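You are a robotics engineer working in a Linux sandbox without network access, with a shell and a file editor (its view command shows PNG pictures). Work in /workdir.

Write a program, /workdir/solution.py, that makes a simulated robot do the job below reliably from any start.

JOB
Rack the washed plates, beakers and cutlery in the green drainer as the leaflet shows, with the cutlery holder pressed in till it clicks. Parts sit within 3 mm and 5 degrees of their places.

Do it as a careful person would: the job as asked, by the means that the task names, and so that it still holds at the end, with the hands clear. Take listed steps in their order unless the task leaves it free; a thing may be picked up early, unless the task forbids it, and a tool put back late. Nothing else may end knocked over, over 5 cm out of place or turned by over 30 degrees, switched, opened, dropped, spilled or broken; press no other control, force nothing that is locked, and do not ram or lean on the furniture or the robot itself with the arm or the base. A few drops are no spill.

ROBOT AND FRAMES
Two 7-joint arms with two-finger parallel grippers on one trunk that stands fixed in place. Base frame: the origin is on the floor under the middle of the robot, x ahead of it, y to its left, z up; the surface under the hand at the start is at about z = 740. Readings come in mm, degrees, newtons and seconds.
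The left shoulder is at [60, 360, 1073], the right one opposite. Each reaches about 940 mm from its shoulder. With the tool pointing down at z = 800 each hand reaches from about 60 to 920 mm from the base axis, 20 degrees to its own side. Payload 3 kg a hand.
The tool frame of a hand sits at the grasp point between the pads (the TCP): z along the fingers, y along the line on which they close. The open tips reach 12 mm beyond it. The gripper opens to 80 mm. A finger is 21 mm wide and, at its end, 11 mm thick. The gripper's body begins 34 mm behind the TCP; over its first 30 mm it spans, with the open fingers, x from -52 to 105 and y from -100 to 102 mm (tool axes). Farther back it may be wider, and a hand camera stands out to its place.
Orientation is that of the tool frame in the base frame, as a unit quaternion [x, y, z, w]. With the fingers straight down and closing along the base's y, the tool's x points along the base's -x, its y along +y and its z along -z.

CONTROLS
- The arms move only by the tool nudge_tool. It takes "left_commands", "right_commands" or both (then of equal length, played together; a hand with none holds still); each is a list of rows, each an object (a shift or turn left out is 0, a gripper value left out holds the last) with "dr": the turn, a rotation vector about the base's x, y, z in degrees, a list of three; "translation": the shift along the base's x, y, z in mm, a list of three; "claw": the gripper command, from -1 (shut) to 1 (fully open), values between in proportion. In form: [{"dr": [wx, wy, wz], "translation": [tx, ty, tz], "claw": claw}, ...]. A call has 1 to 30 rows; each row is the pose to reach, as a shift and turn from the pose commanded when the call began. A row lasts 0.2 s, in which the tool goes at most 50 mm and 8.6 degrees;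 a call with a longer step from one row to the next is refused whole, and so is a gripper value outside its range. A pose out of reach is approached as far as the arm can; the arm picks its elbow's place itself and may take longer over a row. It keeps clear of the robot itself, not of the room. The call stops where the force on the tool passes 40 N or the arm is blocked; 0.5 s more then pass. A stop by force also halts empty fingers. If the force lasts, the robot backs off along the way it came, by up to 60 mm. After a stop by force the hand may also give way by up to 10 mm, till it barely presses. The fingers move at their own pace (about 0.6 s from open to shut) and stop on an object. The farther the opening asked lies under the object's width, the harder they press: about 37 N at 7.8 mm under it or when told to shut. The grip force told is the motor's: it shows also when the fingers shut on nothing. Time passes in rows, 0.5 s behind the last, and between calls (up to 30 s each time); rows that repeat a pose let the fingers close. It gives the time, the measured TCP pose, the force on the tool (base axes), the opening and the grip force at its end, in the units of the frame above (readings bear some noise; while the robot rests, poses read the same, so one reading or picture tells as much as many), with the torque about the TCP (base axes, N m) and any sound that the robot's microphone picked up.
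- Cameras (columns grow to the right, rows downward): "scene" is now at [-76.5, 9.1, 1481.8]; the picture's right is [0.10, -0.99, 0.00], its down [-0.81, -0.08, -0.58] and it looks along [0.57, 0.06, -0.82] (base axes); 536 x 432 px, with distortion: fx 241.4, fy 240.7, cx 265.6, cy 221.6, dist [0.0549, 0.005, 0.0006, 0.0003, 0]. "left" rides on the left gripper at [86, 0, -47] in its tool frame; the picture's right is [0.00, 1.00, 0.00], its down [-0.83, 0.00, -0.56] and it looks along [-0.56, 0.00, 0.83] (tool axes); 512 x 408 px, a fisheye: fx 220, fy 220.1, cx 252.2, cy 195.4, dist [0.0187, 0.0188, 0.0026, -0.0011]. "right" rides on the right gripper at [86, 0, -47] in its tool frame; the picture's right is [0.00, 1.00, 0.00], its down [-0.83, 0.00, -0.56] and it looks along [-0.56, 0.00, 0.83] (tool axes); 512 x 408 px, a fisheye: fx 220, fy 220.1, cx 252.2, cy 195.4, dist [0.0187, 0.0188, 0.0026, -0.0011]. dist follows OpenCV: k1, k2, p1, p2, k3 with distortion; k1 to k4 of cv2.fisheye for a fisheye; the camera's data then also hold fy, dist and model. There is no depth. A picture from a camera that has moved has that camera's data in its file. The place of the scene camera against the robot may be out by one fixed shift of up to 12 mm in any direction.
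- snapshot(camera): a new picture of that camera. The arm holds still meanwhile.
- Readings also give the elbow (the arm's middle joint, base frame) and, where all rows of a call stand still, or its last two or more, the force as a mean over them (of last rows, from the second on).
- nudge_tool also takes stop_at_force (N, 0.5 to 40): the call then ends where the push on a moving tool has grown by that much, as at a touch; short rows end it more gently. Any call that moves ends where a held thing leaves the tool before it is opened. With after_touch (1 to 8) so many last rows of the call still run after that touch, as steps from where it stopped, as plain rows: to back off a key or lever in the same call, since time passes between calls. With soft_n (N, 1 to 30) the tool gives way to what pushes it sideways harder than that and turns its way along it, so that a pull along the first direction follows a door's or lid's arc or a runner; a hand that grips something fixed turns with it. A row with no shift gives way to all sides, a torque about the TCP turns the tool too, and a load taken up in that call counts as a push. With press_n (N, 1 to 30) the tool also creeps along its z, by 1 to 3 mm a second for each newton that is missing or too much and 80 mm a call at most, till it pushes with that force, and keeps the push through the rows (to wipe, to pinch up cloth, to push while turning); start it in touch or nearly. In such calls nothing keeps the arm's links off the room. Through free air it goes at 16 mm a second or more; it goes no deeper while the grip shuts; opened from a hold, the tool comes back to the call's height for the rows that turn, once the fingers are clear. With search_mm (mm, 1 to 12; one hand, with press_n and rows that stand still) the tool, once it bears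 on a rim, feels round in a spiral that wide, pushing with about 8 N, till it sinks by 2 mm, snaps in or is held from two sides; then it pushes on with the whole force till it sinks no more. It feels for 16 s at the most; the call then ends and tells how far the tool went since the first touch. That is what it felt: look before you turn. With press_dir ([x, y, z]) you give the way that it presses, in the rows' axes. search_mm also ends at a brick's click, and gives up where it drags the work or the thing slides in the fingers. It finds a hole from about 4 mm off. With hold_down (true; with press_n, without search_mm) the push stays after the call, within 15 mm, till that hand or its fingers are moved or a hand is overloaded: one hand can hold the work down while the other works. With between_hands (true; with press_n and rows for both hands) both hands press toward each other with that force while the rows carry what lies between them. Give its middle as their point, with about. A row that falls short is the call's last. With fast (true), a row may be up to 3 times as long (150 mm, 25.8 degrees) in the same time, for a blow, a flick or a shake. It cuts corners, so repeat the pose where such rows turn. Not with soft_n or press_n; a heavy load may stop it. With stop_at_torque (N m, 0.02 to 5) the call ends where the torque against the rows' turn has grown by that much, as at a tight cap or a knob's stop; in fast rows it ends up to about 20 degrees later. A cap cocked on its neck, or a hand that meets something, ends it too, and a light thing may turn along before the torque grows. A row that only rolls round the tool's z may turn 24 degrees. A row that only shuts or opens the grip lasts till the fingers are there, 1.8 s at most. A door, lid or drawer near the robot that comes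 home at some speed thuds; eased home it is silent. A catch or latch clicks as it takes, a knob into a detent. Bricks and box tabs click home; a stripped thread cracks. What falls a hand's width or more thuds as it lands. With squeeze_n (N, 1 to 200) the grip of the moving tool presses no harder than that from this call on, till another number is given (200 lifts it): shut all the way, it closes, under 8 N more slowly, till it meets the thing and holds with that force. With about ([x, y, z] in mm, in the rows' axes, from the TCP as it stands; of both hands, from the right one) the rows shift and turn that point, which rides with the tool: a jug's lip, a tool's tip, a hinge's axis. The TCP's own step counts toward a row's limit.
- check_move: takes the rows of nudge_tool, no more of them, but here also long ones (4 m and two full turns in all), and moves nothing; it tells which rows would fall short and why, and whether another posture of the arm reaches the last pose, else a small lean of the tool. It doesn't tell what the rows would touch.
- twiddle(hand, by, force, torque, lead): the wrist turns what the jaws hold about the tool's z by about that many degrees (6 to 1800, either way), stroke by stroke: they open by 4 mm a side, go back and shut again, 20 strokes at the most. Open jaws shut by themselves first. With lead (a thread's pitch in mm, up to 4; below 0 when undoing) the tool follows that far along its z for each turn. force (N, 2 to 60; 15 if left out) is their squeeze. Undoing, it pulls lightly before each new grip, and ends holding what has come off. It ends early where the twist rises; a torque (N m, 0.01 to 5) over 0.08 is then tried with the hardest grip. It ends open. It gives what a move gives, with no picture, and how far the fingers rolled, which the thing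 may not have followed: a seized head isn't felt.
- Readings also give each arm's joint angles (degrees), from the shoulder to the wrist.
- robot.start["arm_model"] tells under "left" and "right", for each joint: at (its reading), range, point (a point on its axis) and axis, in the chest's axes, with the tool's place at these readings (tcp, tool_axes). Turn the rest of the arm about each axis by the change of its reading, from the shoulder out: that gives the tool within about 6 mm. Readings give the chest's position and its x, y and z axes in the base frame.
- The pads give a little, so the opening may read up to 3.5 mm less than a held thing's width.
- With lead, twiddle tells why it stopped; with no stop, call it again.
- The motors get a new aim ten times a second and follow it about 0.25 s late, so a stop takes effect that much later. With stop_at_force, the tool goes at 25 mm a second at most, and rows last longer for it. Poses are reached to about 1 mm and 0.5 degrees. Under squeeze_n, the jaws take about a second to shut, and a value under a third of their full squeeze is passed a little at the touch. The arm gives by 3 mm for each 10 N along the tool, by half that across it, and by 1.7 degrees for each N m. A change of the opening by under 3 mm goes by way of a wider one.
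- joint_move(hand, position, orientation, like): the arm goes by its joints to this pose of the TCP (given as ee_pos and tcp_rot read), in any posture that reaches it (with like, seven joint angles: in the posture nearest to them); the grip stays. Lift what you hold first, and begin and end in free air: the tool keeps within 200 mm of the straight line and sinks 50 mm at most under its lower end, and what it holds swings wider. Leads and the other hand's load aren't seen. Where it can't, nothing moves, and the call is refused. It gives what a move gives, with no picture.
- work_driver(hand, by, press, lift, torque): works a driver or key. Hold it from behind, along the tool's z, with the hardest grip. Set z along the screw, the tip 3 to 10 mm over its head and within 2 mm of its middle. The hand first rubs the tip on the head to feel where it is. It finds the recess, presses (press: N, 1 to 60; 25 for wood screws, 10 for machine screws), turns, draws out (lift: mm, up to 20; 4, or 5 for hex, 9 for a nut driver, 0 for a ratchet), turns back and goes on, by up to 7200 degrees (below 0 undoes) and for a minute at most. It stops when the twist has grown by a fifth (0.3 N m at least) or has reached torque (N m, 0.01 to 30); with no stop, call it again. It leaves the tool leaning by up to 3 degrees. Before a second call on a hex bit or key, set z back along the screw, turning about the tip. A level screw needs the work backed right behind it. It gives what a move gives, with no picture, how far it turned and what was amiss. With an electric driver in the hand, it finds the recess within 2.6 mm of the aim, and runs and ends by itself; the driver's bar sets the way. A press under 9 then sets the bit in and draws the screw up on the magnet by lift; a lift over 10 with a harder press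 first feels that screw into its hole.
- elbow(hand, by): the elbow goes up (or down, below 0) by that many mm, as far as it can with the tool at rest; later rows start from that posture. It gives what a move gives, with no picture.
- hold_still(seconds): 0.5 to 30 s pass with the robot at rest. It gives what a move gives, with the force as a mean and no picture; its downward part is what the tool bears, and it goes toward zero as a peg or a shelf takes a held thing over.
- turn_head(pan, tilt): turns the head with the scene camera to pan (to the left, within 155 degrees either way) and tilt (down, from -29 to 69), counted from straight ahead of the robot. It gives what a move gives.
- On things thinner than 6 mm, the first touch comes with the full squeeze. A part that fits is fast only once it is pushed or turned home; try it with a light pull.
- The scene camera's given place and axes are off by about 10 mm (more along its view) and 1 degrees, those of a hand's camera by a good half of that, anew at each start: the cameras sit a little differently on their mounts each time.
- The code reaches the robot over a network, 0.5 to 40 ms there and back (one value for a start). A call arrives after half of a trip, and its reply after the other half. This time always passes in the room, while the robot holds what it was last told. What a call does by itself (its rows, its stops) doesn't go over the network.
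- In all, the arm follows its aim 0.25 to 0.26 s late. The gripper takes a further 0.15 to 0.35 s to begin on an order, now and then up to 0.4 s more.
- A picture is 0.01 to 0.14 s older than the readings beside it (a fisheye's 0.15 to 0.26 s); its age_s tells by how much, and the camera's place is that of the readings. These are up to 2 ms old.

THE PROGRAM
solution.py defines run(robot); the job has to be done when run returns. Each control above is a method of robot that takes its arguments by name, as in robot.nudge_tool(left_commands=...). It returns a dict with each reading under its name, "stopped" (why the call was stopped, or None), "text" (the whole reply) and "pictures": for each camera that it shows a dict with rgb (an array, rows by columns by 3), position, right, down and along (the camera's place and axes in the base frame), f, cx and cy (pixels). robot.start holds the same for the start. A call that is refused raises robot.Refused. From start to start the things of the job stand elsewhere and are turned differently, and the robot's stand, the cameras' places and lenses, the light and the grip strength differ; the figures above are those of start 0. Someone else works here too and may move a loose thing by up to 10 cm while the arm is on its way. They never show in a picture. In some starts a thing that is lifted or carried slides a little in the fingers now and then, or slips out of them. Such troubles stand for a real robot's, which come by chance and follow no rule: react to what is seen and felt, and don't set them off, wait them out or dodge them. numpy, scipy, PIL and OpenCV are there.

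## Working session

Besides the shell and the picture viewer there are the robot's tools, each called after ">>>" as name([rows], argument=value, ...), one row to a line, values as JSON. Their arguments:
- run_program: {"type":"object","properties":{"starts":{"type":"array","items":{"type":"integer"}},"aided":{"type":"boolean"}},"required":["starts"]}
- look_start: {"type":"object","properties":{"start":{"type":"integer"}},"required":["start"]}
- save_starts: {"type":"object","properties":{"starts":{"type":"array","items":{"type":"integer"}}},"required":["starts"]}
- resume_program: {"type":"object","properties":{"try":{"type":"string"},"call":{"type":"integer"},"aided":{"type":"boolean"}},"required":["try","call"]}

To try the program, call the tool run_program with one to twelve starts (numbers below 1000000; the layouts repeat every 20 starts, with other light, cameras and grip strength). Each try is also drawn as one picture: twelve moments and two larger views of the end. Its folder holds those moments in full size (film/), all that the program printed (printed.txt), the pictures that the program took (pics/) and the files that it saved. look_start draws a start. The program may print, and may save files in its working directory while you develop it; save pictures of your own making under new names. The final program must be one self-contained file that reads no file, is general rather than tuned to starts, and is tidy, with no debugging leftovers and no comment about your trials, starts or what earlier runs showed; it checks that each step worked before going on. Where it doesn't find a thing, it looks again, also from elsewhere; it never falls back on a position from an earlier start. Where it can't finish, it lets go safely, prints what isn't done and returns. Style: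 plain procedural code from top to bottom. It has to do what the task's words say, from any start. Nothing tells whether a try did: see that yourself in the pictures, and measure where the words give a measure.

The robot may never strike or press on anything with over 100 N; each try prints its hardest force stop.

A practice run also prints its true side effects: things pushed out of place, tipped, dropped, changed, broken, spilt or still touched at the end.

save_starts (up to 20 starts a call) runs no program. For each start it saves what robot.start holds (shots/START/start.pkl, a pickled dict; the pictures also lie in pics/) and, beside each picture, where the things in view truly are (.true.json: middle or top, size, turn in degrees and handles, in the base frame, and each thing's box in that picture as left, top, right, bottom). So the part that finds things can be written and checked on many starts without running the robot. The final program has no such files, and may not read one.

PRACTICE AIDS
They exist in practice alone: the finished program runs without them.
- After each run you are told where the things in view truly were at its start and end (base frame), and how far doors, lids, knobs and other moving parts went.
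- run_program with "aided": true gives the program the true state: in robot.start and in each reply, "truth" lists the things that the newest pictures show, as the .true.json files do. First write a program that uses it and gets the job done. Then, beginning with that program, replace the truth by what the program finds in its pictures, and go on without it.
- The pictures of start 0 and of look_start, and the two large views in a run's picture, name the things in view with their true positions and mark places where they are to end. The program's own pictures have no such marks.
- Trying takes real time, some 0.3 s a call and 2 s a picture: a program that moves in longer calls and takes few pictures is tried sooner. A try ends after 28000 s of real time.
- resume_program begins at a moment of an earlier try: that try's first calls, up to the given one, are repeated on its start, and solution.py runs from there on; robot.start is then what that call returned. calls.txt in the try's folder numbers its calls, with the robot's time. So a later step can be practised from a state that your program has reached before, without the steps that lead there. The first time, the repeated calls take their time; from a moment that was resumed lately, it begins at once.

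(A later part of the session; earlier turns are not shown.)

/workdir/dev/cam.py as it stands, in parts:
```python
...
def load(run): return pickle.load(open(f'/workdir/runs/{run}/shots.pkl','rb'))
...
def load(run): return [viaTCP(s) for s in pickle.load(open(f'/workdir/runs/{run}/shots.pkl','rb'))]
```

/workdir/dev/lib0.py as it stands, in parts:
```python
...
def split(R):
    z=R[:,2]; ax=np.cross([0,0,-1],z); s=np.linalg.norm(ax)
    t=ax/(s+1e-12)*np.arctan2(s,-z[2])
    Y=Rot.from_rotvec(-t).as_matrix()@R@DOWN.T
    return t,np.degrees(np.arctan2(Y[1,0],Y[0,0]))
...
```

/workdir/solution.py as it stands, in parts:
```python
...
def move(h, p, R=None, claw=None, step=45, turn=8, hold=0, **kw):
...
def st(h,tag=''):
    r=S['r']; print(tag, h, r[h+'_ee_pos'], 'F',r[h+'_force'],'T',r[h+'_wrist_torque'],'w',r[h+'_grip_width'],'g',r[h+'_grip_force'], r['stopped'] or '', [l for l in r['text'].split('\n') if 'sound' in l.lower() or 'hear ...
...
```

```bash
mkdir -p /workdir/src; cd /workdir
cat > src/a_base.py <<'E'
"""Racks the plates, beakers and cutlery in the green drainer, as its leaflet shows.

Lengths are in mm, angles in degrees. A pose is a 4 x 4 matrix in the base frame.
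A step that goes wrong raises RuntimeError; the part is then found afresh and tried again.
"""
import cv2
import numpy as np
from scipy.fft import fft2, ifft2
from scipy.linalg import inv
from scipy.ndimage import gaussian_filter1d, map_coordinates
from scipy.optimize import least_squares
from scipy.spatial import ConvexHull
from scipy.spatial.transform import Rotation

STATE = {}  # the robot, its latest readings and what is known of the scene


# ---------------------------------------------------------------- poses

X, Y, Z = np.eye(3)


def unit(v):
    return v / (np.linalg.norm(v, axis=-1, keepdims=True) + 1e-12)


def shift(*v):
    T = np.eye(4)
    T[:3, 3] = np.hstack(v)
    return T


def turn(axis, degrees=1.0):
    T = np.eye(4)
    T[:3, :3] = Rotation.from_rotvec(np.multiply(axis, degrees), degrees=True).as_matrix()
    return T


def frame(origin, z, x):
    """The pose at origin with that z axis and its x axis as near to x as can be."""
    z = unit(z)
    y = unit(np.cross(z, x))
    T = shift(origin)
    T[:3, :3] = np.column_stack([np.cross(y, z), y, z])
    return T


def apply(T, points):
    return np.asarray(points) @ T[:3, :3].T + T[:3, 3]


def moved(T, step):
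    """T shifted by step[:3] and turned about its own origin by step[3:], in base axes."""
    return shift(T[:3, 3] + step[:3]) @ turn(step[3:]) @ shift(-T[:3, 3]) @ T


def difference(A, B):
    """The step that takes pose A to pose B."""
    spin = Rotation.from_matrix(B[:3, :3] @ A[:3, :3].T).as_rotvec(degrees=True)
    return np.r_[B[:3, 3] - A[:3, 3], spin]


def angle(a, b):
    return np.degrees(np.arccos(np.clip(unit(a) @ unit(b), -1, 1)))


def bearing(v):
    return np.degrees(np.arctan2(v[1], v[0]))


def near_to(degrees, middle):
    return middle + (degrees - middle + 180) % 360 - 180

E
cat > src/b_shapes.py <<'E'

# ---------------------------------------------------------------- shapes

def line(a, b, spacing=5):
    count = int(np.ceil(np.linalg.norm(np.subtract(b, a)) / spacing)) + 1
    return np.linspace(a, b, count)


def ring(radius, height, count):
    a = np.arange(count) * 2 * np.pi / count
    return np.column_stack([radius * np.cos(a), radius * np.sin(a), np.full(count, height)])


def lathe(profile, count):
    """Points on the surface that a (radius, height) profile sweeps round the z axis."""
    section = np.vstack([line(a, b, 7) for a, b in zip(profile, profile[1:])])
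    return np.vstack([ring(r, z, count) for r, z in np.unique(section, axis=0)])


def sheet(a, b, c, spacing=8):
    """Points on the parallelogram with corner a and its neighbours b and c."""
    return (line(a, b, spacing)[:, None] + line(a, c, spacing) - a).reshape(-1, 3)


def cutlery_outline(length, bowl_length, bowl_width):
    """The closed outline of a piece whose handle rises along z from the origin."""
    a = np.linspace(0.2, 2 * np.pi - 0.2, 41)
    bowl = np.column_stack([bowl_width / 2 * np.sin(a), 0 * a,
                            length - bowl_length / 2 * (1 + np.cos(a))])
    side = line([4.2, 0, 0], [3.3, 0, length - bowl_length - 4], 4)
    return np.vstack([side, bowl, side[::-1] * [-1, 1, 1], [[0, 0, 0]]])


def cutlery_shape(length, bowl_length, bowl_width, depth):
    """The hollow of the bowl faces +y."""
    dome = lathe([(1, 0), (0.92, 0.39), (0.71, 0.71), (0.38, 0.92), (0, 1)], 16)[:, [0, 2, 1]]
    dome = dome * [bowl_width / 2, -depth, bowl_length / 2] + [0, 0, length - bowl_length / 2]
    return np.vstack([cutlery_outline(length, bowl_length, bowl_width), dome])


def holder_shape():
    cup = lathe([(11, -31.5), (16.7, 37.5), (14, 37.5)], 32)
    base = [sheet([-64, -17, z], [64, -17, z], [-64, 17, z]) for z in (-37.5, -32)]
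    return np.vstack([cup + x * X for x in CUPS] + base)


def drainer_shape():
    corners = [(-120, -165, 38), (120, -165, 38), (120, 165, 38), (-120, 165, 38)]
    rim = [sheet(a, b, np.multiply(a, [1, 1, 0])) for a, b in zip(corners, corners[1:] + corners)]
    floor = sheet([-120, -165, 20], [120, -165, 20], [-120, 165, 20], 12)
    dividers = [sheet([-72, y, 20], [72, y, 20], [-72, y, 88]) for y in DIVIDERS]
    pegs = [lathe([(24, 20), (6, 80)], 12) + [x, PEG_ROW, 0] for x in (-73, 0, 73)]
    return np.vstack(rim + [floor] + dividers + pegs)


def leaflet_shape():
    """A tent with the printed face toward -x."""
    return np.vstack([sheet([x, -210, 0], [x, 210, 0], [0, -210, 265], 10) for x in (-96, 96)])


# The drainer's frame lies under its middle, on the board, with the plate slots toward +y.
DIVIDERS = 151.7 - 34.4 * np.arange(5)
PEG_ROW, SOCKET_ROW, FLOOR, BOARD_THICKNESS = -50, -132, 20, 10
CUPS = (44.5, 0, -44.5)

# Plates have z toward the hollow, beakers toward the closed end, the holder toward the mouths.
CUTLERY = {"spoon": (150, 47, 32, 9), "ladle": (185, 48, 48, 20)}
SHAPES = {
    "plate": lathe([(0, -13), (42, -13), (56, 6), (75, 10.5), (75, 12.5)], 64),
    "beaker": lathe([(29, -41), (29, -39), (23.4, 39.5), (22, 41), (0, 41)], 40),
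    "holder": holder_shape(),
    "spoon": cutlery_shape(*CUTLERY["spoon"]),
    "ladle": cutlery_shape(*CUTLERY["ladle"]),
    "drainer": drainer_shape(),
    "leaflet": leaflet_shape(),
}
HULLS = {kind: points[ConvexHull(points).vertices] for kind, points in SHAPES.items()}

# The leaflet's steps in their order: each part's kind, colour and place in the drainer's frame.
PARTS = {
    "first lime plate": ("plate", "lime", shift(0, 135.2, 96) @ turn(X, 88)),
    "blue plate": ("plate", "blue", shift(0, 100.8, 96) @ turn(X, 88)),
    "second lime plate": ("plate", "lime", shift(0, 66.4, 96) @ turn(X, 88)),
    "pink plate": ("plate", "pink", shift(0, 32.0, 96) @ turn(X, 88)),
    "yellow beaker": ("beaker", "yellow", shift(73, PEG_ROW, FLOOR + 41)),
    "purple beaker": ("beaker", "purple", shift(0, PEG_ROW, FLOOR + 41)),
    "orange beaker": ("beaker", "orange", shift(-73, PEG_ROW, FLOOR + 41)),
    "cutlery holder": ("holder", "teal", shift(0, SOCKET_ROW, FLOOR + 37.5)),
    "far spoon": ("spoon", None, shift(CUPS[0], SOCKET_ROW - 1, FLOOR + 6) @ turn(X, 7)),
    "near spoon": ("spoon", None, shift(CUPS[2], SOCKET_ROW - 1, FLOOR + 6) @ turn(X, 7)),
    "ladle": ("ladle", None, shift(CUPS[1], SOCKET_ROW - 1, FLOOR + 6) @ turn(X, 7)),
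}

DOWN = turn(Y, 180)
CAMERA_MOUNT = frame([86, 0, -47], np.array([-0.562, 0, 0.827]), Y)


def hand_boxes(opening):
    """The hand as boxes in the tool frame, each a pose and half sizes; the fingers come first."""
    boxes = [(shift(0, side * (opening / 2 + y), z), half) for side in (-1, 1)
             for y, z, half in [(6.5, 2.5, (10.5, 6.5, 9.5)), (13, -13.5, (10.5, 9, 6.5)),
                                (19, -27, (10.5, 9, 7))]]
    return boxes + [(shift(0, 0, -72), (29, 104, 40)), (shift(-41, 0, -62), (12, 21, 21)),
                    (CAMERA_MOUNT @ shift(0, 4, -20), (16, 15, 15)),
                    (shift(55, 0, -83), (26, 6, 15)), (shift(0, 0, -135), (16, 100, 23)),
                    (shift(0, 0, -186), (44, 44, 74))]


def box_points(boxes):
    """The corners of the boxes, and the middles of their edges and faces."""
    cube = np.mgrid[-1:2, -1:2, -1:2].reshape(3, -1).T
    return np.vstack([apply(T, cube * half) for T, half in boxes])


def box_distance(boxes, points):
    """How far each point lies outside the boxes; below zero inside."""
    gaps = np.array([np.abs(apply(inv(T), points)) - half for T, half in boxes])
    return (np.linalg.norm(np.maximum(gaps, 0), axis=2) + np.minimum(gaps.max(2), 0)).min(0)


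def ground(points):
    """The height of the board or of the table under each point."""
    local = apply(inv(STATE["drainer"]), points)
    on_board = (np.abs(local[..., 0]) < 180) & (np.abs(local[..., 1] - 65) < 485)
    return STATE["drainer"][2, 3] - BOARD_THICKNESS * ~on_board


def obstacles(without=None):
    """Points on everything that is known to stand on the table."""
    return np.vstack([apply(T, SHAPES[kind]) for name, (kind, T) in STATE["things"].items()
                      if name != without])


def clearance(tool, boxes, points):
    """The least gap from the hand at that pose to the points, the board and the table."""
    corners = apply(tool, box_points(boxes))
    gap = (corners[:, 2] - ground(corners)).min()
    close = np.all((points > corners.min(0) - 30) & (points < corners.max(0) + 30), axis=1)
    if close.any():
        gap = min(gap, box_distance(boxes, apply(inv(tool), points[close])).min())
    return gap

E
cat > src/c_motion.py <<'E'

# ---------------------------------------------------------------- motion

SIDE = {"left": 1, "right": -1}
OTHER = {"left": "right", "right": "left"}


def call(control, **arguments):
    """Runs a control of the robot and keeps its readings."""
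    robot = STATE["robot"]
    try:
        reply = getattr(robot, control)(**arguments)
    except robot.Refused as refusal:
        raise RuntimeError(f"{control} was refused: {refusal}")
    STATE["readings"].update(reply)
    return reply


def reading(hand, name):
    return np.array(STATE["readings"][f"{hand}_{name}"], float)


def tool_pose(hand):
    T = shift(reading(hand, "ee_pos"))
    T[:3, :3] = Rotation.from_quat(reading(hand, "tcp_rot")).as_matrix()
    return T


def shoulder(hand):
    return np.array(STATE["readings"]["chest position"]) + [60, 360 * SIDE[hand], 0]


def posture(hand, T):
    """With the elbow up: the wrist's place from the shoulder, its bend and the hand's roll."""
    z = T[:3, 2]
    flange = T[:3, 3] - 207 * z - shoulder(hand)
    forearm = flange * [1, 1, 0]
    for _ in range(6):
        outward = unit(forearm - z * (forearm @ z))
        wrist = flange - 88 * outward
        span = np.linalg.norm(wrist)
        sag = np.arccos(np.clip((span ** 2 + 393 ** 2 - 327 ** 2) / (2 * span * 393), -1, 1))
        slope = np.arcsin(wrist[2] / span) - sag + np.radians(12.1)
        forearm = np.cos(slope) * unit(wrist * [1, 1, 0]) + np.sin(slope) * Z
    roll = np.degrees(np.arctan2(np.cross(outward, T[:3, 0]) @ z, -outward @ T[:3, 0]))
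    return wrist, angle(forearm, z), near_to(roll, -45 * SIDE[hand])


def comfort(hand, T):
    """How far a tool pose is from the arm's limits, roughly in mm; below zero out of reach."""
    wrist, bend, roll = posture(hand, T)
    span = np.linalg.norm(wrist)
    return min(712 - span, span - 215, wrist[0] - 60, 3 * (150 - bend), 3 * bend,
               3 * (156 - abs(roll + 45 * SIDE[hand])))


def to_key(hand, T):
    """A pose as radius and bearing round the shoulder, height, lean and unwound yaw."""
    offset = T[:3, 3] - shoulder(hand)
    lean = unit(np.cross(-Z, T[:3, 2])) * angle(-Z, T[:3, 2])
    wrist, _, roll = posture(hand, T)
    yaw = near_to(bearing((turn(-lean) @ T @ DOWN)[:3, 0]), roll + bearing(wrist))
    return np.r_[np.hypot(*offset[:2]), bearing(offset), T[2, 3], lean[:2], yaw]


def from_key(hand, key):
    place = apply(turn(Z, key[1]), [key[0], 0, key[2]]) + shoulder(hand) * [1, 1, 0]
    return shift(place) @ turn([key[3], key[4], 0]) @ turn(Z, key[5]) @ DOWN


def swing(hand, start, goal, count=12):
    """Poses from start to goal along an arc round the shoulder."""
    keys = np.linspace(to_key(hand, start), to_key(hand, goal), count)
    return [from_key(hand, key) for key in keys]


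def keep_out(hand, T):
    """The pose, pushed outward if it would bring the wrist too close to the shoulder."""
    for _ in range(3):
        wrist = posture(hand, T)[0]
        lack = np.sqrt(max(222 ** 2 - wrist[2] ** 2, 150 ** 2)) - np.hypot(*wrist[:2])
        T = shift(max(lack, 0) * unit(wrist * [1, 1, 0])) @ T
    return T


def send(hand, rows, **options):
    """One call of nudge_tool. Tells whether it ended at a touch that was asked for."""
    reply = call("nudge_tool", **{hand + "_commands": rows}, **options)
    why = reply["stopped"] or ""
    if "left the tool" in why:
        STATE["held"][hand] = None
    if why and "as much as was asked" not in why:
        raise RuntimeError(why)
    if "out of reach" in reply["text"]:
        raise RuntimeError(f"the {hand} hand fell short of its pose")
    return bool(why)


def follow(hand, way, step=40, opening=None, **options):
    """Moves through the poses, easing in and out. Tells whether a touch ended the move."""
    way = [tool_pose(hand)] + list(way)
    legs = np.array([difference(a, b) for a, b in zip(way, way[1:])])
    rows_for = np.maximum(np.linalg.norm(legs[:, :3], axis=1) / step,
                          np.linalg.norm(legs[:, 3:], axis=1) / min(7, step / 3)) + 1e-6
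    marks = np.r_[0, np.cumsum(rows_for)]
    count = int(np.ceil(marks[-1])) + (marks[-1] > 1)
    pace = np.minimum(np.minimum(np.arange(count) + 1, count - np.arange(count)), 2)
    progress = np.interp(np.cumsum(pace) / pace.sum() * marks[-1], marks, np.arange(len(way)))
    leg = np.minimum(progress.astype(int), len(legs) - 1)
    poses = [moved(way[i], legs[i] * (p - i)) for i, p in zip(leg, progress)]
    claw = {} if opening is None else {"claw": opening / 40 - 1}
    for part in np.array_split(np.arange(count), np.ceil(count / 22)):
        steps = [difference(tool_pose(hand), poses[i]).tolist() for i in part]
        if send(hand, [{"translation": s[:3], "dr": s[3:], **claw} for s in steps], **options):
            return True
    return False


def settle(hand, goal):
    """Takes out what a move has left over."""
    for _ in range(4):
        error = difference(tool_pose(hand), goal)
        if np.linalg.norm(error[:3]) < 0.8 and np.linalg.norm(error[3:]) < 0.4:
            return
        follow(hand, [goal])


def set_opening(hand, opening, **options):
    send(hand, [{"claw": min(opening / 40 - 1, 1.0)}], **options)
    return float(reading(hand, "grip_width"))


def headroom(hand, poses):
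    """For each pose, the gap down to whatever stands under the hand and its load."""
    body = box_points(hand_boxes(80))
    name, grip = STATE["held"][hand] or (None, None)
    if name:
        body = np.vstack([body, apply(grip, HULLS[PARTS[name][0]])])
    heights = np.full((200, 240), STATE["drainer"][2, 3], np.float32)

    def cells(points):
        return tuple(np.clip(points[:, :2] / 10 + [50, 120], 0, [199, 239]).astype(int).T)

    points = obstacles(name)
    np.maximum.at(heights, cells(points), points[:, 2])
    heights = cv2.dilate(heights, cv2.getStructuringElement(cv2.MORPH_ELLIPSE, (7, 7)))
    swept = [apply(T, body) for T in poses]
    return np.array([(p[:, 2] - heights[cells(p)]).min() for p in swept])


def travel(hand, goal, opening=None):
    """Goes up, across over everything that stands in the way, and down to the goal."""
    start = tool_pose(hand)
    across = [keep_out(hand, T) for T in swing(hand, start, goal, 25)]
    needed = np.array([T[2, 3] for T in across]) + np.maximum(25 - headroom(hand, across), 0)
    heights = np.minimum(np.maximum.accumulate(needed), np.maximum.accumulate(needed[::-1])[::-1])
    across = [shift(0, 0, z - T[2, 3]) @ T for z, T in zip(heights, across)]
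    way = swing(hand, start, across[0], 5)[1:] + across + swing(hand, across[-1], goal, 5)[:-1]
    follow(hand, [keep_out(hand, T) for T in way] + [goal], opening=opening)


def raise_elbow(hand):
    """Brings back the upright posture that the choice of poses counts on."""
    if abs(reading(hand, "joint angles")[2]) > 40:
        call("elbow", hand=hand, by=300)


def park(hand):
    """Takes the hand up to its own side, out of the other arm's way."""
    goal = from_key(hand, [400, 40 * SIDE[hand], 1080, 0, 0, 0])
    if np.linalg.norm(difference(tool_pose(hand), goal)) > 20:
        travel(hand, goal)
        raise_elbow(hand)

E
cat > src/d_camera.py <<'E'

# ---------------------------------------------------------------- cameras

# Hue (lowest, highest) and least saturation, with the board taken as grey.
COLOURS = {"orange": (5, 35, 0.45), "yellow": (39, 57, 0.45), "lime": (59, 95, 0.35),
           "green": (125, 163, 0.4), "teal": (166, 187, 0.45), "blue": (193, 222, 0.5),
           "purple": (252, 300, 0.35), "pink": (325, 365, 0.16)}


def snap(camera):
    """A new picture, with the tool's pose and the opening for a hand's camera."""
    call("hold_still", seconds=0.5)
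    view = dict(call("snapshot", camera=camera)["pictures"][camera], camera=camera)
    if camera in SIDE:
        view.update(tool=tool_pose(camera), opening=float(reading(camera, "grip_width")))
    return view


def camera_pose(view):
    if view["camera"] in SIDE:
        return view["tool"] @ STATE["mounts"][view["camera"]]
    return frame(view["position"], np.array(view["along"]), view["right"])


def lens(view, slope):
    """How much the lens stretches at that angle (fisheye) or tangent off its axis."""
    k, s = view["dist"], slope ** 2
    if view["model"] == "fisheye":
        return 1 + s * (k[0] + s * (k[1] + s * (k[2] + s * k[3])))
    return 1 + s * (k[0] + s * k[1])


def project(view, points, camera=None):
    q = apply(inv(camera_pose(view) if camera is None else camera), points)
    off = np.hypot(q[..., 0], q[..., 1]) + 1e-9
    slope = np.arctan2(off, q[..., 2])
    if view["model"] != "fisheye":
        slope = np.tan(np.minimum(slope, 1.5))
    scale = slope * lens(view, slope) / off
    return q[..., :2] * scale[..., None] * [view["f"], view["fy"]] + [view["cx"], view["cy"]]


def rays(view, pixels):
    q = (np.asarray(pixels, float) - [view["cx"], view["cy"]]) / [view["f"], view["fy"]]
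    slope = off = np.linalg.norm(q, axis=-1, keepdims=True) + 1e-9
    for _ in range(8):
        slope = off / lens(view, slope)
    if view["model"] != "fisheye":
        slope = np.arctan(slope)
    local = np.concatenate([q / off * np.sin(slope), np.cos(slope)], axis=-1)
    return local @ camera_pose(view)[:3, :3].T


def on_level(view, pixels, height):
    """Where the rays through the pixels meet a level plane."""
    eye, d = camera_pose(view)[:3, 3], rays(view, pixels)
    return eye + d * (height - eye[2]) / np.minimum(d[..., 2:], -1e-3)


def sample(image, pixels):
    return map_coordinates(image, [pixels[..., 1], pixels[..., 0]], order=1, output=float)


def cover(view, shapes, margin):
    """The pixels that the convex shapes cover, with a margin in pixels."""
    mask = np.zeros(view["rgb"].shape[:2], np.uint8)
    for points in shapes:
        pixels = np.clip(project(view, points), -2000, 2000).astype(np.int32)
        cv2.fillConvexPoly(mask, cv2.convexHull(pixels), 1)
    return cv2.dilate(mask, np.ones((2 * margin + 1,) * 2, np.uint8)) > 0


def open_field(view):
    """The pixels that show the scene and not the lens's rim or the camera's own hand."""
    if "field" not in view:
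        rows, columns = np.indices(view["rgb"].shape[:2])
        field = np.pad(np.ones_like(rows, bool)[4:-4, 4:-4], 4)
        if view["camera"] in SIDE:
            fingers = [apply(view["tool"], box_points([b])) for b in hand_boxes(view["opening"])[:6]]
            field &= ~cover(view, fingers, 5) & (rows < 368)
            field &= np.hypot(columns - view["cx"], rows - view["cy"]) < 240
        view["field"] = field
    return view["field"]


def colour_mask(view, colour):
    if "hsv" not in view:
        balanced = view["rgb"] * STATE["gains"].get(view["camera"], np.ones(3)) / 255
        smooth = cv2.GaussianBlur(balanced.astype(np.float32), (0, 0), 0.7)
        view["hsv"] = cv2.cvtColor(smooth, cv2.COLOR_RGB2HSV)
    hue, saturation, value = view["hsv"].transpose(2, 0, 1)
    low, high, least = COLOURS[colour]
    mask = ((hue - low) % 360 < high - low) & (saturation > least) & (value > 0.1)
    return cv2.morphologyEx(mask.astype(np.uint8), cv2.MORPH_OPEN, np.ones((3, 3), np.uint8)) > 0


def balance_white(view):
    """Sets the camera's colour gains so that the board round the drainer is grey."""
    strip = np.vstack([sheet([x, -150, 0], [x + 25, -150, 0], [x, 150, 0]) for x in (-168, 143)])
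    pixels = project(view, apply(STATE["drainer"], strip))
    pixels = pixels[sample(open_field(view), pixels) > 0.5].astype(int)
    if len(pixels) > 20:
        grey = np.median(view["rgb"][pixels[:, 1], pixels[:, 0]], axis=0) + 1
        STATE["gains"][view["camera"]] = grey.mean() / grey
        view.pop("hsv", None)


def top_view(view, image, middle, size, scale):
    """The image laid out on the level plane through middle; rows run along x, columns along y."""
    steps = (np.arange(int(size / scale)) + 0.5) * scale - size / 2
    points = middle + steps[:, None, None] * X + steps[None, :, None] * Y
    return sample(image, project(view, points)), points


def viewpoint(hand, target, heading, dip, distance):
    """The tool pose whose camera looks at the target, toward a heading and dip below level."""
    T = turn(Z, heading) @ turn(Y, dip - 55.8) @ DOWN
    return shift(target - apply(T @ STATE["mounts"][hand], distance * Z)) @ T


def look(hand, target, heading, dip=65, distance=230):
    """A picture of the target from the nearest viewpoint that is free and in reach."""
    points, boxes = obstacles(), hand_boxes(80)
    changes = sorted(((a, b, c) for a in range(-180, 180, 20) for b in (0, -15, 15, -30)
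                      for c in (0, 50, 100)), key=lambda v: abs(v[0]) + 2 * abs(v[1]) + v[2])
    for a, b, c in changes:
        T = viewpoint(hand, target, heading + a, dip + b, distance + c)
        if comfort(hand, T) > 15 and clearance(T, boxes, points) > 25:
            travel(hand, T)
            return snap(hand)
    raise RuntimeError(f"the {hand} camera cannot be brought to the place")


def find_edges(view, image, points, tangents, reach, strength):
    """Searches across each model edge for the best pixel within reach.

    strength turns the image's profiles across the edges into scores. Gives the pixels found,
    the edges' normals in the picture and the scores, which are zero where nothing was found.
    """
    pixels = project(view, points)
    along = unit(project(view, points + tangents) - pixels)
    across = along[:, ::-1] * [-1, 1]
    offsets = np.arange(-reach - 3, reach + 3.1, 0.25)
    probes = pixels[:, None] + across[:, None] * offsets[:, None]
    profiles = sum(sample(image, probes + k * along[:, None]) for k in (-1, 0, 1)) / 3
    scores = strength(profiles)[:, 12:-12]
    best = np.clip(scores.argmax(1), 1, scores.shape[1] - 2)
    a, b, c = (scores[np.arange(len(points)), best + k] for k in (-1, 0, 1))
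    peak = offsets[best + 12] + np.clip((a - c) / (a - 2 * b + c - 1e-9), -1, 1) / 8
    found = pixels + across * peak[:, None]
    return found, across, b * (b >= np.maximum(a, c)) * (sample(open_field(view), found) > 0.5)


def step_down(profiles):
    return -4 * gaussian_filter1d(profiles, 3, axis=1, order=1)


def ridge(profiles):
    return -16 * gaussian_filter1d(profiles, 6, axis=1, order=2)

E
cat > src/e_drainer.py <<'E'

# ---------------------------------------------------------------- drainer and leaflet

def spot_drainer(view, middle):
    """The drainer's rough pose from the green patch of its size, or None."""
    height = STATE["drainer"][2, 3]
    green, points = top_view(view, colour_mask(view, "green"), np.r_[middle, height + 36], 1000, 4)
    green = cv2.morphologyEx(np.uint8(green > 0.5), cv2.MORPH_CLOSE, np.ones((4, 4), np.uint8))
    green = cv2.morphologyEx(green, cv2.MORPH_OPEN, np.ones((9, 9), np.uint8))
    for contour in cv2.findContours(green, cv2.RETR_EXTERNAL, cv2.CHAIN_APPROX_NONE)[0]:
        outline = points[contour[:, 0, 1], contour[:, 0, 0], :2].astype(np.float32)
        centre, sides, yaw = cv2.minAreaRect(outline)
        if abs(min(sides) - 245) < 45 and abs(max(sides) - 335) < 45:
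            yaw = (yaw + 90 * (sides[0] > sides[1]) + 90) % 180 - 90
            return shift(centre, height) @ turn(Z, yaw)
    return None


def drainer_edges(view, reach):
    """Pairs points on the drainer's rim and ridges with the pixels that show them.

    Gives points in the drainer's frame, pixels, normals in the picture and which are on the rim.
    """
    D, rgb = STATE["drainer"], view["rgb"].astype(float)
    eye = apply(inv(D), camera_pose(view)[:3, 3])
    corners = np.array([(1, -1, 1), (1, 1, 1), (-1, 1, 1), (-1, -1, 1)]) * [118.3, 163.3, 36.3]
    sides = list(zip(corners, np.roll(corners, -1, axis=0)))
    rim = np.vstack([np.linspace(a, b, 26)[1:-1] for a, b in sides])
    along = np.repeat([unit(b - a) for a, b in sides], 24, axis=0)
    facing = (unit(rim - eye) * np.cross(along, Z)).sum(1) > 0.15
    rim, along = rim[facing], along[facing]
    rim = rim + 1.7 * unit(np.cross(rim - eye, along))
    ridges = [(y, 87.3) for y in DIVIDERS] + [(SOCKET_ROW - 0.4 + y, 29) for y in (-19.2, 19.2)]
    tops = np.vstack([line([-50, y, z], [50, y, z], 10) for y, z in ridges])
    tops = tops[np.abs(unit(tops - eye)[:, 1]) < 0.6]
    found = []
    for points, tangents, image, strength, least in [
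            (rim, along, rgb[..., 1] - rgb[..., 0], step_down, 5),
            (tops, X + 0 * tops, rgb[..., 1], ridge, 2)]:
        pixels, normals, scores = find_edges(view, image, apply(D, points),
                                             tangents @ D[:3, :3].T, reach, strength)
        keep = scores > least
        found.append((points[keep], pixels[keep], normals[keep],
                      np.full(keep.sum(), strength is step_down)))
    return [np.concatenate(column) for column in zip(*found)]


def calibrate(views):
    """Fits the drainer's pose and the mounts of the hand cameras to the drainer's edges."""
    start, x = STATE["drainer"], np.zeros(20)
    spread = np.r_[30, 30, 2, 10, np.tile([8, 8, 8, 1, 1, 1, 0.3, 1], 2)]

    def unpack(x):
        own = dict(zip(SIDE, x[4:].reshape(2, 8)))
        mounts = {hand: moved(CAMERA_MOUNT, v[:6]) for hand, v in own.items()}
        return moved(start, np.r_[x[:3], 0, 0, x[3]]), mounts, own

    def errors(x):
        D, mounts, own = unpack(x)
        rows = []
        for view, (points, pixels, normals, on_rim) in zip(views, pairs):
            hand = view["camera"]
            seen = project(view, apply(D, points), view["tool"] @ mounts[hand])
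            rows.append(((seen - pixels) * normals).sum(1) + on_rim * own[hand][6])
        return np.concatenate(rows + [0.4 * x / spread])

    for reach in (20, 12, 6, 3, 3):
        STATE["drainer"], STATE["mounts"], _ = unpack(x)
        pairs = [drainer_edges(view, reach) for view in views]
        if reach > 6:
            pairs = [[column[pair[3]] for column in pair] for pair in pairs]
        fit = least_squares(errors, x, loss="cauchy", f_scale=reach / 7, x_scale=spread)
        x = fit.x
    STATE["drainer"], STATE["mounts"], _ = unpack(x)
    return (np.abs(fit.fun) < 0.7).sum() / len(views)

E
cat > build.sh <<'E'
#!/bin/bash
cd /workdir; cat src/*.py "$@" > solution.py
E
chmod +x build.sh
cat > dev/off.py <<'E'
"""offline access to the program"""
import glob, pickle, json, sys, time
exec(''.join(open(f).read() for f in sorted(glob.glob('/workdir/src/*.py'))))
np.set_printoptions(precision=2,suppress=True,linewidth=170)
def reset(D=(455,25,750)):
    STATE.clear(); STATE.update(readings={'chest position':[0,0,1073]},mounts={h:CAMERA_MOUNT for h in SIDE},gains={},drainer=shift(D),things={},held={h:None for h in SIDE})
def old(run):
    out=[]
    for s in pickle.load(open(f'/workdir/runs/{run}/shots.pkl','rb')):
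        s['camera']=h=s['cam']
        if h in SIDE:
            T=shift(s['rd'][h+'_ee_pos']); T[:3,:3]=Rotation.from_quat(s['rd'][h+'_tcp_rot']).as_matrix(); s['tool']=T; s['opening']=s['rd'][h+'_grip_width']
        out.append(s)
    return out
def save(im,name='s'): cv2.imwrite(f'/workdir/dev/v/{name}.png',np.ascontiguousarray(im[:,:,::-1]))
def tile(ims, cols):
    ims=list(ims)
    while len(ims)%cols: ims.append(np.zeros_like(ims[0]))
    return np.vstack([np.hstack(ims[i:i+cols]) for i in range(0,len(ims),cols)])
reset()
E
cat > /tmp/t.py <<'E'
exec(open('/workdir/dev/off.py').read())
for s in range(20):
    reset(); st=pickle.load(open(f'/workdir/shots/{s}/start.pkl','rb')); v=dict(st['pictures']['scene'],camera='scene')
    d=[t for t in json.load(open(f'/workdir/shots/{s}/pics/000_scene.true.json'))['things'] if t['name']=='dish drainer'][0]['centre']
    D=spot_drainer(v,[500,0]); print(s, None if D is None else (D[:2,3]-d[:2], round(bearing(D[:3,0]),1)),end='; ')
sh=old('009_start0'); reset((415,10,750)); 
D=spot_drainer(sh[0],[400,0]); print(D[:3,3],bearing(D[:3,0])); STATE['drainer']=D
for idx in ([0,1,2,3,4,14,15,16,17,18],[0,1,2,4,15,16,18],[1,2,4,15,16,18]):
    STATE['drainer']=D; t=time.time(); n=calibrate([sh[i] for i in idx]); print(n,time.time()-t,STATE['drainer'][:3,3],bearing(STATE['drainer'][:3,0]))
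    for h in SIDE: print(h,difference(CAMERA_MOUNT,STATE['mounts'][h]))
for s in sh+old('014_start0'):
    if s['cam'] in SIDE:
        w,b,r=posture(s['cam'],s['tool']); print(s['cam'],round(np.linalg.norm(w)),round(b),round(r),s['rd'][s['cam']+'_joint angles'],round(comfort(s['cam'],s['tool'])), np.abs(from_key(s['cam'],to_key(s['cam'],s['tool']))-s['tool']).max()<1e-6)
E
python /tmp/t.py
```

```text
0 (array([ 1., -9.]), np.float64(0.0)); 1 (array([-7.42, 13.3 ]), np.float64(1.5)); 2 (array([-9., -1.]), np.float64(0.0)); 3 (array([15.,  9.]), np.float64(0.0)); 4 (array([-9.,  1.]), np.float64(0.0)); 5 (array([-19.,  -3.]), np.float64(0.0)); 6 (array([-1., 11.]), np.float64(0.0)); 7 (array([-17.,   7.]), np.float64(0.0)); 8 (array([-1., -7.]), np.float64(0.0)); 9 (array([-7.,  3.]), np.float64(0.0)); 10 (array([-3., 19.]), np.float64(0.0)); 11 (array([-13.,  15.]), np.float64(0.0)); 12 (array([7., 3.]), np.float64(0.0)); 13 (array([ -1., -13.]), np.float64(0.0)); 14 (array([11., 13.]), np.float64(0.0)); 15 (array([-21.,  21.]), np.float64(0.0)); 16 (array([-5.,  3.]), np.float64(0.0)); 17 (array([  3., -19.]), np.float64(0.0)); 18 (array([-5., -9.]), np.float64(0.0)); 19 (array([-1., -1.]), np.float64(0.0)); [414.  44. 750.] 0.0
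121.1 2.720654249191284 [404.88  24.84 749.96] 0.022519711717353036
left [ 4.72  4.18  5.48 -0.18 -0.45  0.22]
right [-4.55 -1.15  9.78 -0.04  0.36 -0.13]
115.71428571428571 2.2233848571777344 [404.87  24.82 749.79] -0.08482514297180999
left [ 4.6   4.22  5.69 -0.19 -0.45  0.27]
right [-4.71 -0.92  9.73 -0.04  0.39 -0.01]
114.83333333333333 2.0694196224212646 [404.84  24.79 750.21] -0.19688796608024195
left [ 4.45  4.47  5.25 -0.2  -0.4   0.38]
right [-4.56 -0.71  9.25 -0.05  0.38  0.08]
right 565 105 -37 [19.9, 24.2, 19.9, 103.4, 13.3, 81.0, 34.9] 134 True
right 416 64 -88 [22.5, 1.8, 19.5, 135.3, 34.8, 43.0, 76.1] 68 True
right 415 71 -51 [27.6, -1.4, 24.6, 136.9, 5.5, 47.4, 48.4] 181 True
right 543 101 10 [26.8, 19.2, 25.0, 108.8, -11.3, 78.3, -2.9] 146 True
right 416 71 54 [17.9, -1.2, 25.8, 136.7, -4.1, 46.8, -53.3] 201 True
right 368 55 45 [16.7, 10.4, 20.6, 145.5, -20.6, 31.9, -34.9] 153 True
right 386 59 7 [18.5, 11.9, 17.5, 142.4, -9.1, 35.6, -1.2] 171 True
right 380 47 -32 [21.7, 13.3, 9.6, 143.8, -6.0, 22.6, 36.7] 140 True
right 490 87 -22 [12.8, 27.6, 14.7, 121.4, 9.5, 62.6, 21.1] 189 True
right 423 86 -13 [5.3, -3.1, 8.9, 135.3, 4.5, 61.7, 11.5] 193 True
right 288 34 -23 [3.4, -0.2, 11.5, 160.2, -18.1, 10.0, 32.2] 73 True
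right 506 96 -11 [1.7, 23.7, 11.2, 118.0, 3.0, 71.9, 11.4] 161 True
right 379 89 -11 [0.9, 5.1, 12.4, 143.9, 7.2, 64.9, 8.6] 164 True
right 230 54 40 [7.9, -17.4, 10.7, 171.0, 1.0, 29.5, -42.6] 15 True
left 538 104 33 [19.6, 19.3, 15.7, 110.1, 14.1, 80.1, 29.6] 138 True
left 388 66 83 [21.0, -3.1, 15.6, 140.6, 36.4, 45.5, 69.9] 85 True
left 378 70 47 [26.5, -8.2, 22.1, 144.0, 8.4, 46.5, 42.4] 163 True
left 508 99 -13 [26.2, 12.5, 21.3, 117.2, -9.8, 75.4, -7.4] 153 True
left 383 70 -59 [21.0, -6.9, 18.2, 143.1, -2.1, 45.5, -59.3] 168 True
left 355 59 35 [16.8, -0.1, 20.0, 148.5, 4.4, 34.8, 33.2] 140 True
left 494 94 24 [11.9, 20.7, 16.7, 120.5, 10.6, 70.1, 22.5] 167 True
left 528 102 6 [0.3, 24.2, 6.5, 112.9, 1.3, 77.3, 6.3] 145 True
left 292 32 12 [2.3, 1.9, 5.2, 159.9, -11.4, 7.8, 18.7] 77 True
left 401 63 -84 [45.0, -13.6, -16.5, 136.4, 60.7, 46.9, -101.8] 186 True
left 401 63 -84 [45.0, -13.6, -16.5, 136.4, 60.7, 46.9, -101.8] 186 True
right 273 31 121 [37.4, 16.9, -25.0, 156.1, 83.1, 26.6, -157.4] 58 True
right 251 61 102 [24.2, -23.9, -23.6, 167.2, 19.0, 35.5, -103.0] 36 True
right 529 122 44 [24.9, 23.9, 27.4, 109.8, -43.1, 108.8, -24.1] 85 True
right 527 115 38 [26.0, 32.2, 25.5, 109.9, -44.9, 103.4, -18.4] 105 True
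right 554 124 44 [28.7, 28.2, 26.9, 103.4, -42.8, 111.9, -23.4] 77 True
right 200 29 111 [-29.5, 0.1, 46.0, 169.7, 74.4, 14.9, -145.7] -15 True
right 195 64 101 [-30.9, -41.5, 39.7, 173.0, 56.9, 58.0, -128.4] -20 True
right 463 119 35 [-46.2, -69.8, 92.2, 127.6, 16.0, 90.4, -74.0] 94 True
right 456 110 30 [-48.8, -72.1, 101.2, 128.3, 22.9, 85.0, -69.9] 121 True
right 492 122 35 [-48.2, -69.5, 93.5, 121.2, 16.0, 94.3, -72.2] 84 True
```

```bash
cd /workdir; python - <<'E'
import re
p='src/c_motion.py'; s=open(p).read()
s=s.replace("- sag + np.radians(12.1)","- sag - np.radians(12.1)").replace("3 * (150 - bend), 3 * bend,","3 * (140 - bend), 3 * bend,")
open(p,'w').write(s)
p='src/d_camera.py'; s=open(p).read()
s=s.replace('''    strip = np.vstack([sheet([x, -150, 0], [x + 25, -150, 0], [x, 150, 0]) for x in (-168, 143)])
    pixels = project(view, apply(STATE["drainer"], strip))
''','''    board = sheet([-165, -400, 0], [165, -400, 0], [-165, 500, 0])
    board = board[np.any(np.abs(board[:, :2]) > [145, 200], axis=1)]
    pixels = project(view, apply(STATE["drainer"], board))
''')
open(p,'w').write(s)
E
cat >> src/e_drainer.py <<'E'


def find_drainer():
    """Finds the drainer, and calibrates both hand cameras on it."""
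    for hand in SIDE:
        park(hand)
    rough = spot_drainer(snap("scene"), [500, 0])
    places = [[480, y, 780] for y in (0, -200, 200)]
    if rough is not None:
        places.insert(0, rough[:3, 3] + 30 * Z)
    for place in places:
        first = look("right", np.array(place), 0, 85, 290)
        D = spot_drainer(first, place[:2])
        if D is None:
            continue
        STATE["drainer"], views = D, [first]
        STATE["things"]["drainer"] = ("drainer", D)
        for hand in ("right", "left"):
            for heading, dip in ((60, 80), (0, 62), (-100, 62)):
                views.append(look(hand, D[:3, 3] + 25 * Z, heading * SIDE[hand], dip, 270))
            if hand == "right":
                park(hand)
        if calibrate(views) > 60:
            STATE["things"]["drainer"] = ("drainer", STATE["drainer"])
            balance_white(views[0])
            balance_white(views[4])
            return
        park("left")
    raise RuntimeError("the drainer was not found")
E
cat > dev/hook.py <<'E'


# ---- dev hook
import pickle, time as _time
VIEWS = []; TRUTH = {}
_call = call; _snap = snap
def call(control, **a):
    r = _call(control, **a)
    if r.get('truth') is not None: TRUTH['now'] = r['truth']
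    known=('stops so far','clock','left_','right_','chest','head','left joints allow','right joints allow','taken')
    for l in r['text'].split('\n'):
        if l.strip() and not l.startswith(known) and 'as much as was asked' not in l and control not in ('hold_still',): print('   >>', control, l[:150])
    return r
def snap(camera):
    import sys
    v = _snap(camera)
    f = sys._getframe(1); tag = f.f_code.co_name + '<' + f.f_back.f_code.co_name
    VIEWS.append(dict(v, tag=TRUTH.get('tag', '') + ' ' + tag, truth=TRUTH.get('now'), mounts=dict(STATE['mounts']), drainer=STATE['drainer'], gains=dict(STATE['gains']), things=dict(STATE['things']), held=dict(STATE['held']), clock=STATE['readings']['clock']))
    return v
def dump():
    pickle.dump(VIEWS, open('views.pkl', 'wb'))
def begin(robot):
    STATE.update(robot=robot, readings=dict(robot.start), gains={}, things={}, drainer=shift(450, 0, 750),
                 mounts={h: CAMERA_MOUNT for h in SIDE}, held={h: None for h in SIDE})
    TRUTH['now'] = robot.start.get('truth')
np.set_printoptions(precision=1, suppress=True, linewidth=170)
E
cat > dev/d1.py <<'E'
def run(robot):
    begin(robot); T0=robot.start['truth']; t0=_time.time()
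    try:
        STATE['things']['leaflet']=('leaflet',shift([t for t in T0 if t['name']=='drainer leaflet'][0]['centre'][:2],740))
        find_drainer(); D=STATE['drainer']; print(D[:3,3],round(bearing(D[:3,0]),2),[difference(CAMERA_MOUNT,STATE['mounts'][h]) for h in SIDE],STATE['gains'])
        TRUTH['tag']='leaflet'; look('left',D[:3,3]+[300,80,90],0,35,340)
        for name,hand in (('small plate','left'),('beaker','right'),('cutlery holder','right')):
            if name=='beaker': park('left'); TRUTH['tag']='scene'; snap('scene')
            for t in [t for t in T0 if t['name']==name]:
                TRUTH['tag']=name; c=np.array(t['centre']); az=bearing(c-shoulder(hand))
                look(hand,c,az,70,230); look(hand,c,az-70*SIDE[hand],56,170)
        TRUTH['tag']='cutlery'; c=D[:3,3]+[-70,-290,10]
        look('right',c,0,85,230); look('right',c+[40,0,0],90,75,190)
        park('right')
    finally:
        dump(); print('real',_time.time()-t0)
E
./build.sh dev/hook.py dev/d1.py
```

```text
(no output)
```

>>> run_program(starts=[33,38], aided=true)

```text
start 33: the program crashed; ended at 0 s after 0 calls; force stops 0; side effects: none; picture: runs/015_start33/film.png
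truly, at the start (base frame, mm): small plate middle [415.0, 345.0, 763.0], turned -90.0 degrees; small plate middle [641.0, 571.0, 763.0], turned -109.0 degrees; small plate middle [595.0, 345.0, 763.0], turned -90.0 degrees; small plate middle [401.0, 607.0, 763.0], turned 150.0 degrees; beaker middle [675.0, -220.0, 791.0], turned -142.0 degrees; beaker middle [572.0, -240.0, 791.0], turned 1.0 degrees; beaker middle [675.0, -68.0, 791.0], turned -113.0 degrees; rice spoon middle [490.0, -205.0, 755.0], turned 27.0 degrees; rice spoon middle [433.0, -205.0, 755.0], turned 27.0 degrees; small ladle middle [370.0, -223.0, 761.0], turned 101.0 degrees; cutlery holder middle [454.0, -417.0, 757.0], turned 69.0 degrees; dish drainer middle [505.0, 75.0, 794.0], turned -90.0 degrees; long draining board middle [505.0, 140.0, 754.0], turned -90.0 degrees
truly, at the end (base frame, mm): small plate middle [415.0, 345.0, 763.0], turned -90.0 degrees; small plate middle [641.0, 571.0, 763.0], turned -109.0 degrees; small plate middle [595.0, 345.0, 763.0], turned -90.0 degrees; small plate middle [401.0, 607.0, 763.0], turned 150.0 degrees; beaker middle [675.0, -220.0, 791.0], turned -142.0 degrees; beaker middle [572.0, -240.0, 791.0], turned 1.0 degrees; beaker middle [675.0, -68.0, 791.0], turned -113.0 degrees; rice spoon middle [490.0, -205.0, 755.0], turned 27.0 degrees; rice spoon middle [433.0, -205.0, 755.0], turned 27.0 degrees; small ladle middle [370.0, -223.0, 761.0], turned 101.0 degrees; cutlery holder middle [454.0, -417.0, 757.0], turned 69.0 degrees; dish drainer middle [505.0, 75.0, 794.0], turned -90.0 degrees; long draining board middle [505.0, 140.0, 754.0], turned -90.0 degrees
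real 0.0002639293670654297
Traceback (most recent call last):
  File "solution.py", line 685, in run
    STATE['things']['leaflet']=('leaflet',shift([t for t in T0 if t['name']=='drainer leaflet'][0]['centre'][:2],740))
                                                ~~~~~~~~~~~~~~~~~~~~~~~~~~~~~~~~~~~~~~~~~~~~~~~^^^
IndexError: list index out of range

start 38: the program ran to its end; ended at 188 s after 111 calls; force stops 0; side effects: none; picture: runs/015_start38/film.png
truly, at the start (base frame, mm): small plate middle [365.0, 345.0, 763.0], turned -90.0 degrees; small plate middle [545.0, 525.0, 763.0], turned -90.0 degrees; small plate middle [602.0, 353.0, 763.0], turned -91.0 degrees; small plate middle [365.0, 525.0, 763.0], turned -90.0 degrees; beaker middle [585.0, -403.0, 781.0], turned 131.0 degrees; beaker middle [686.0, -232.0, 781.0], turned 52.0 degrees; beaker middle [678.0, 58.0, 787.0], turned -106.0 degrees; rice spoon middle [440.0, -205.0, 755.0], turned 27.0 degrees; rice spoon middle [383.0, -205.0, 755.0], turned 27.0 degrees; small ladle middle [320.0, -223.0, 761.0], turned 101.0 degrees; cutlery holder middle [565.0, -288.0, 788.0], turned -130.0 degrees; dish drainer middle [455.0, 75.0, 794.0], turned -90.0 degrees; long draining board middle [455.0, 140.0, 754.0], turned -90.0 degrees; drainer leaflet middle [793.0, 84.0, 873.0], turned -89.0 degrees
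truly, at the end (base frame, mm): small plate middle [365.0, 345.0, 763.0], turned -90.0 degrees; small plate middle [545.0, 525.0, 763.0], turned -90.0 degrees; small plate middle [602.0, 353.0, 763.0], turned -91.0 degrees; small plate middle [365.0, 525.0, 763.0], turned -90.0 degrees; beaker middle [640.0, -400.0, 781.0], turned 131.0 degrees; beaker middle [686.0, -232.0, 781.0], turned 52.0 degrees; beaker middle [678.0, 58.0, 787.0], turned -106.0 degrees; rice spoon middle [440.0, -205.0, 755.0], turned 27.0 degrees; rice spoon middle [383.0, -205.0, 755.0], turned 27.0 degrees; small ladle middle [320.0, -223.0, 761.0], turned 101.0 degrees; cutlery holder middle [565.0, -288.0, 788.0], turned -130.0 degrees
[454.9  74.8 748.3] -0.45 [array([-47.7,   7.9,  65.2,   0.3,   0.1,   0.2]), array([-0.7, -0. ,  3.7,  0.4, -0.2,  1.1])] {'right': array([1. , 0.9, 1.2]), 'left': array([1., 1., 1.])}
real 220.4268445968628
```

```bash
cd /workdir; cat >> dev/off.py <<'E'
def views(run):
    V=pickle.load(open(glob.glob(f'/workdir/runs/{run}*/views.pkl')[0],'rb'))
    return V
def restore(v):
    STATE.update(mounts=dict(v['mounts']),drainer=v['drainer'],gains=dict(v['gains']),things=dict(v['things']),held=dict(v['held']))
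def label(im,t,sc=1):
    im=cv2.resize(im,(int(512*sc),int(408*sc)),interpolation=cv2.INTER_CUBIC if sc>1 else cv2.INTER_AREA); cv2.putText(im,t,(4,14),0,.45,(255,255,0),1); return im
E
cat > dev/sv.py <<'E'
exec(open('/workdir/dev/off.py').read())
V=views(sys.argv[1])
if sys.argv[2]=='list':
    for i,v in enumerate(V): print(i,v['camera'],round(v['clock']),v['tag'])
else:
    idx=eval('np.r_['+sys.argv[2]+']')
    save(tile([label(V[i]['rgb'],f"{i} {V[i]['tag']}",float(sys.argv[3])) for i in idx],int(sys.argv[4])))
E
python dev/sv.py 015_start38 0:9 0.85 3; cat runs/015_start38/calls.txt | awk '{printf "%s:%s ",$2,substr($4,1,1)}'
```

```text
3.8:n 7.4:n 8.5:h 8.5:s 14.4:n 15.5:h 15.5:s 19.0:n 20.1:h 20.1:s 22.8:n 23.8:h 23.8:s 27.8:n 28.8:h 28.8:s 33.5:n 37.5:n 38.5:h 38.5:s 41.2:n 42.2:h 42.3:s 46.1:n 47.2:h 47.2:s 55.0:n 60.2:n 61.3:h 61.3:s 64.8:n 65.8:h 65.8:s 68.5:n 69.5:h 69.6:s 73.5:n 74.5:h 74.5:s 79.2:n 83.2:n 84.2:h 84.3:s 86.9:n 87.9:h 88.0:s 91.9:n 92.9:h 92.9:s 99.6:n 100.6:h 100.6:s 102.9:n 103.9:h 103.9:s 107.0:n 108.0:h 108.0:s 111.8:n 112.8:h 112.8:s 115.9:n 116.9:h 116.9:s 119.4:n 120.4:h 120.4:s 123.5:n 124.5:h 124.5:s 128.4:n 129.4:h 129.4:s 132.5:n 133.5:h 133.5:s 135.5:n 136.5:h 136.6:s 139.9:n 141.0:h 141.0:s 144.9:n 145.9:h 145.9:s 148.4:n 149.5:h 149.5:s 152.6:n 153.6:h 153.6:s 156.7:n 157.7:h 157.7:s 162.8:n 163.9:h 163.9:s 167.1:n 170.1:n 171.1:h 171.1:s 174.2:n 175.2:h 175.2:s 178.5:n 179.5:h 179.5:s 183.2:n 184.2:h 184.2:s 188.0:n 
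```

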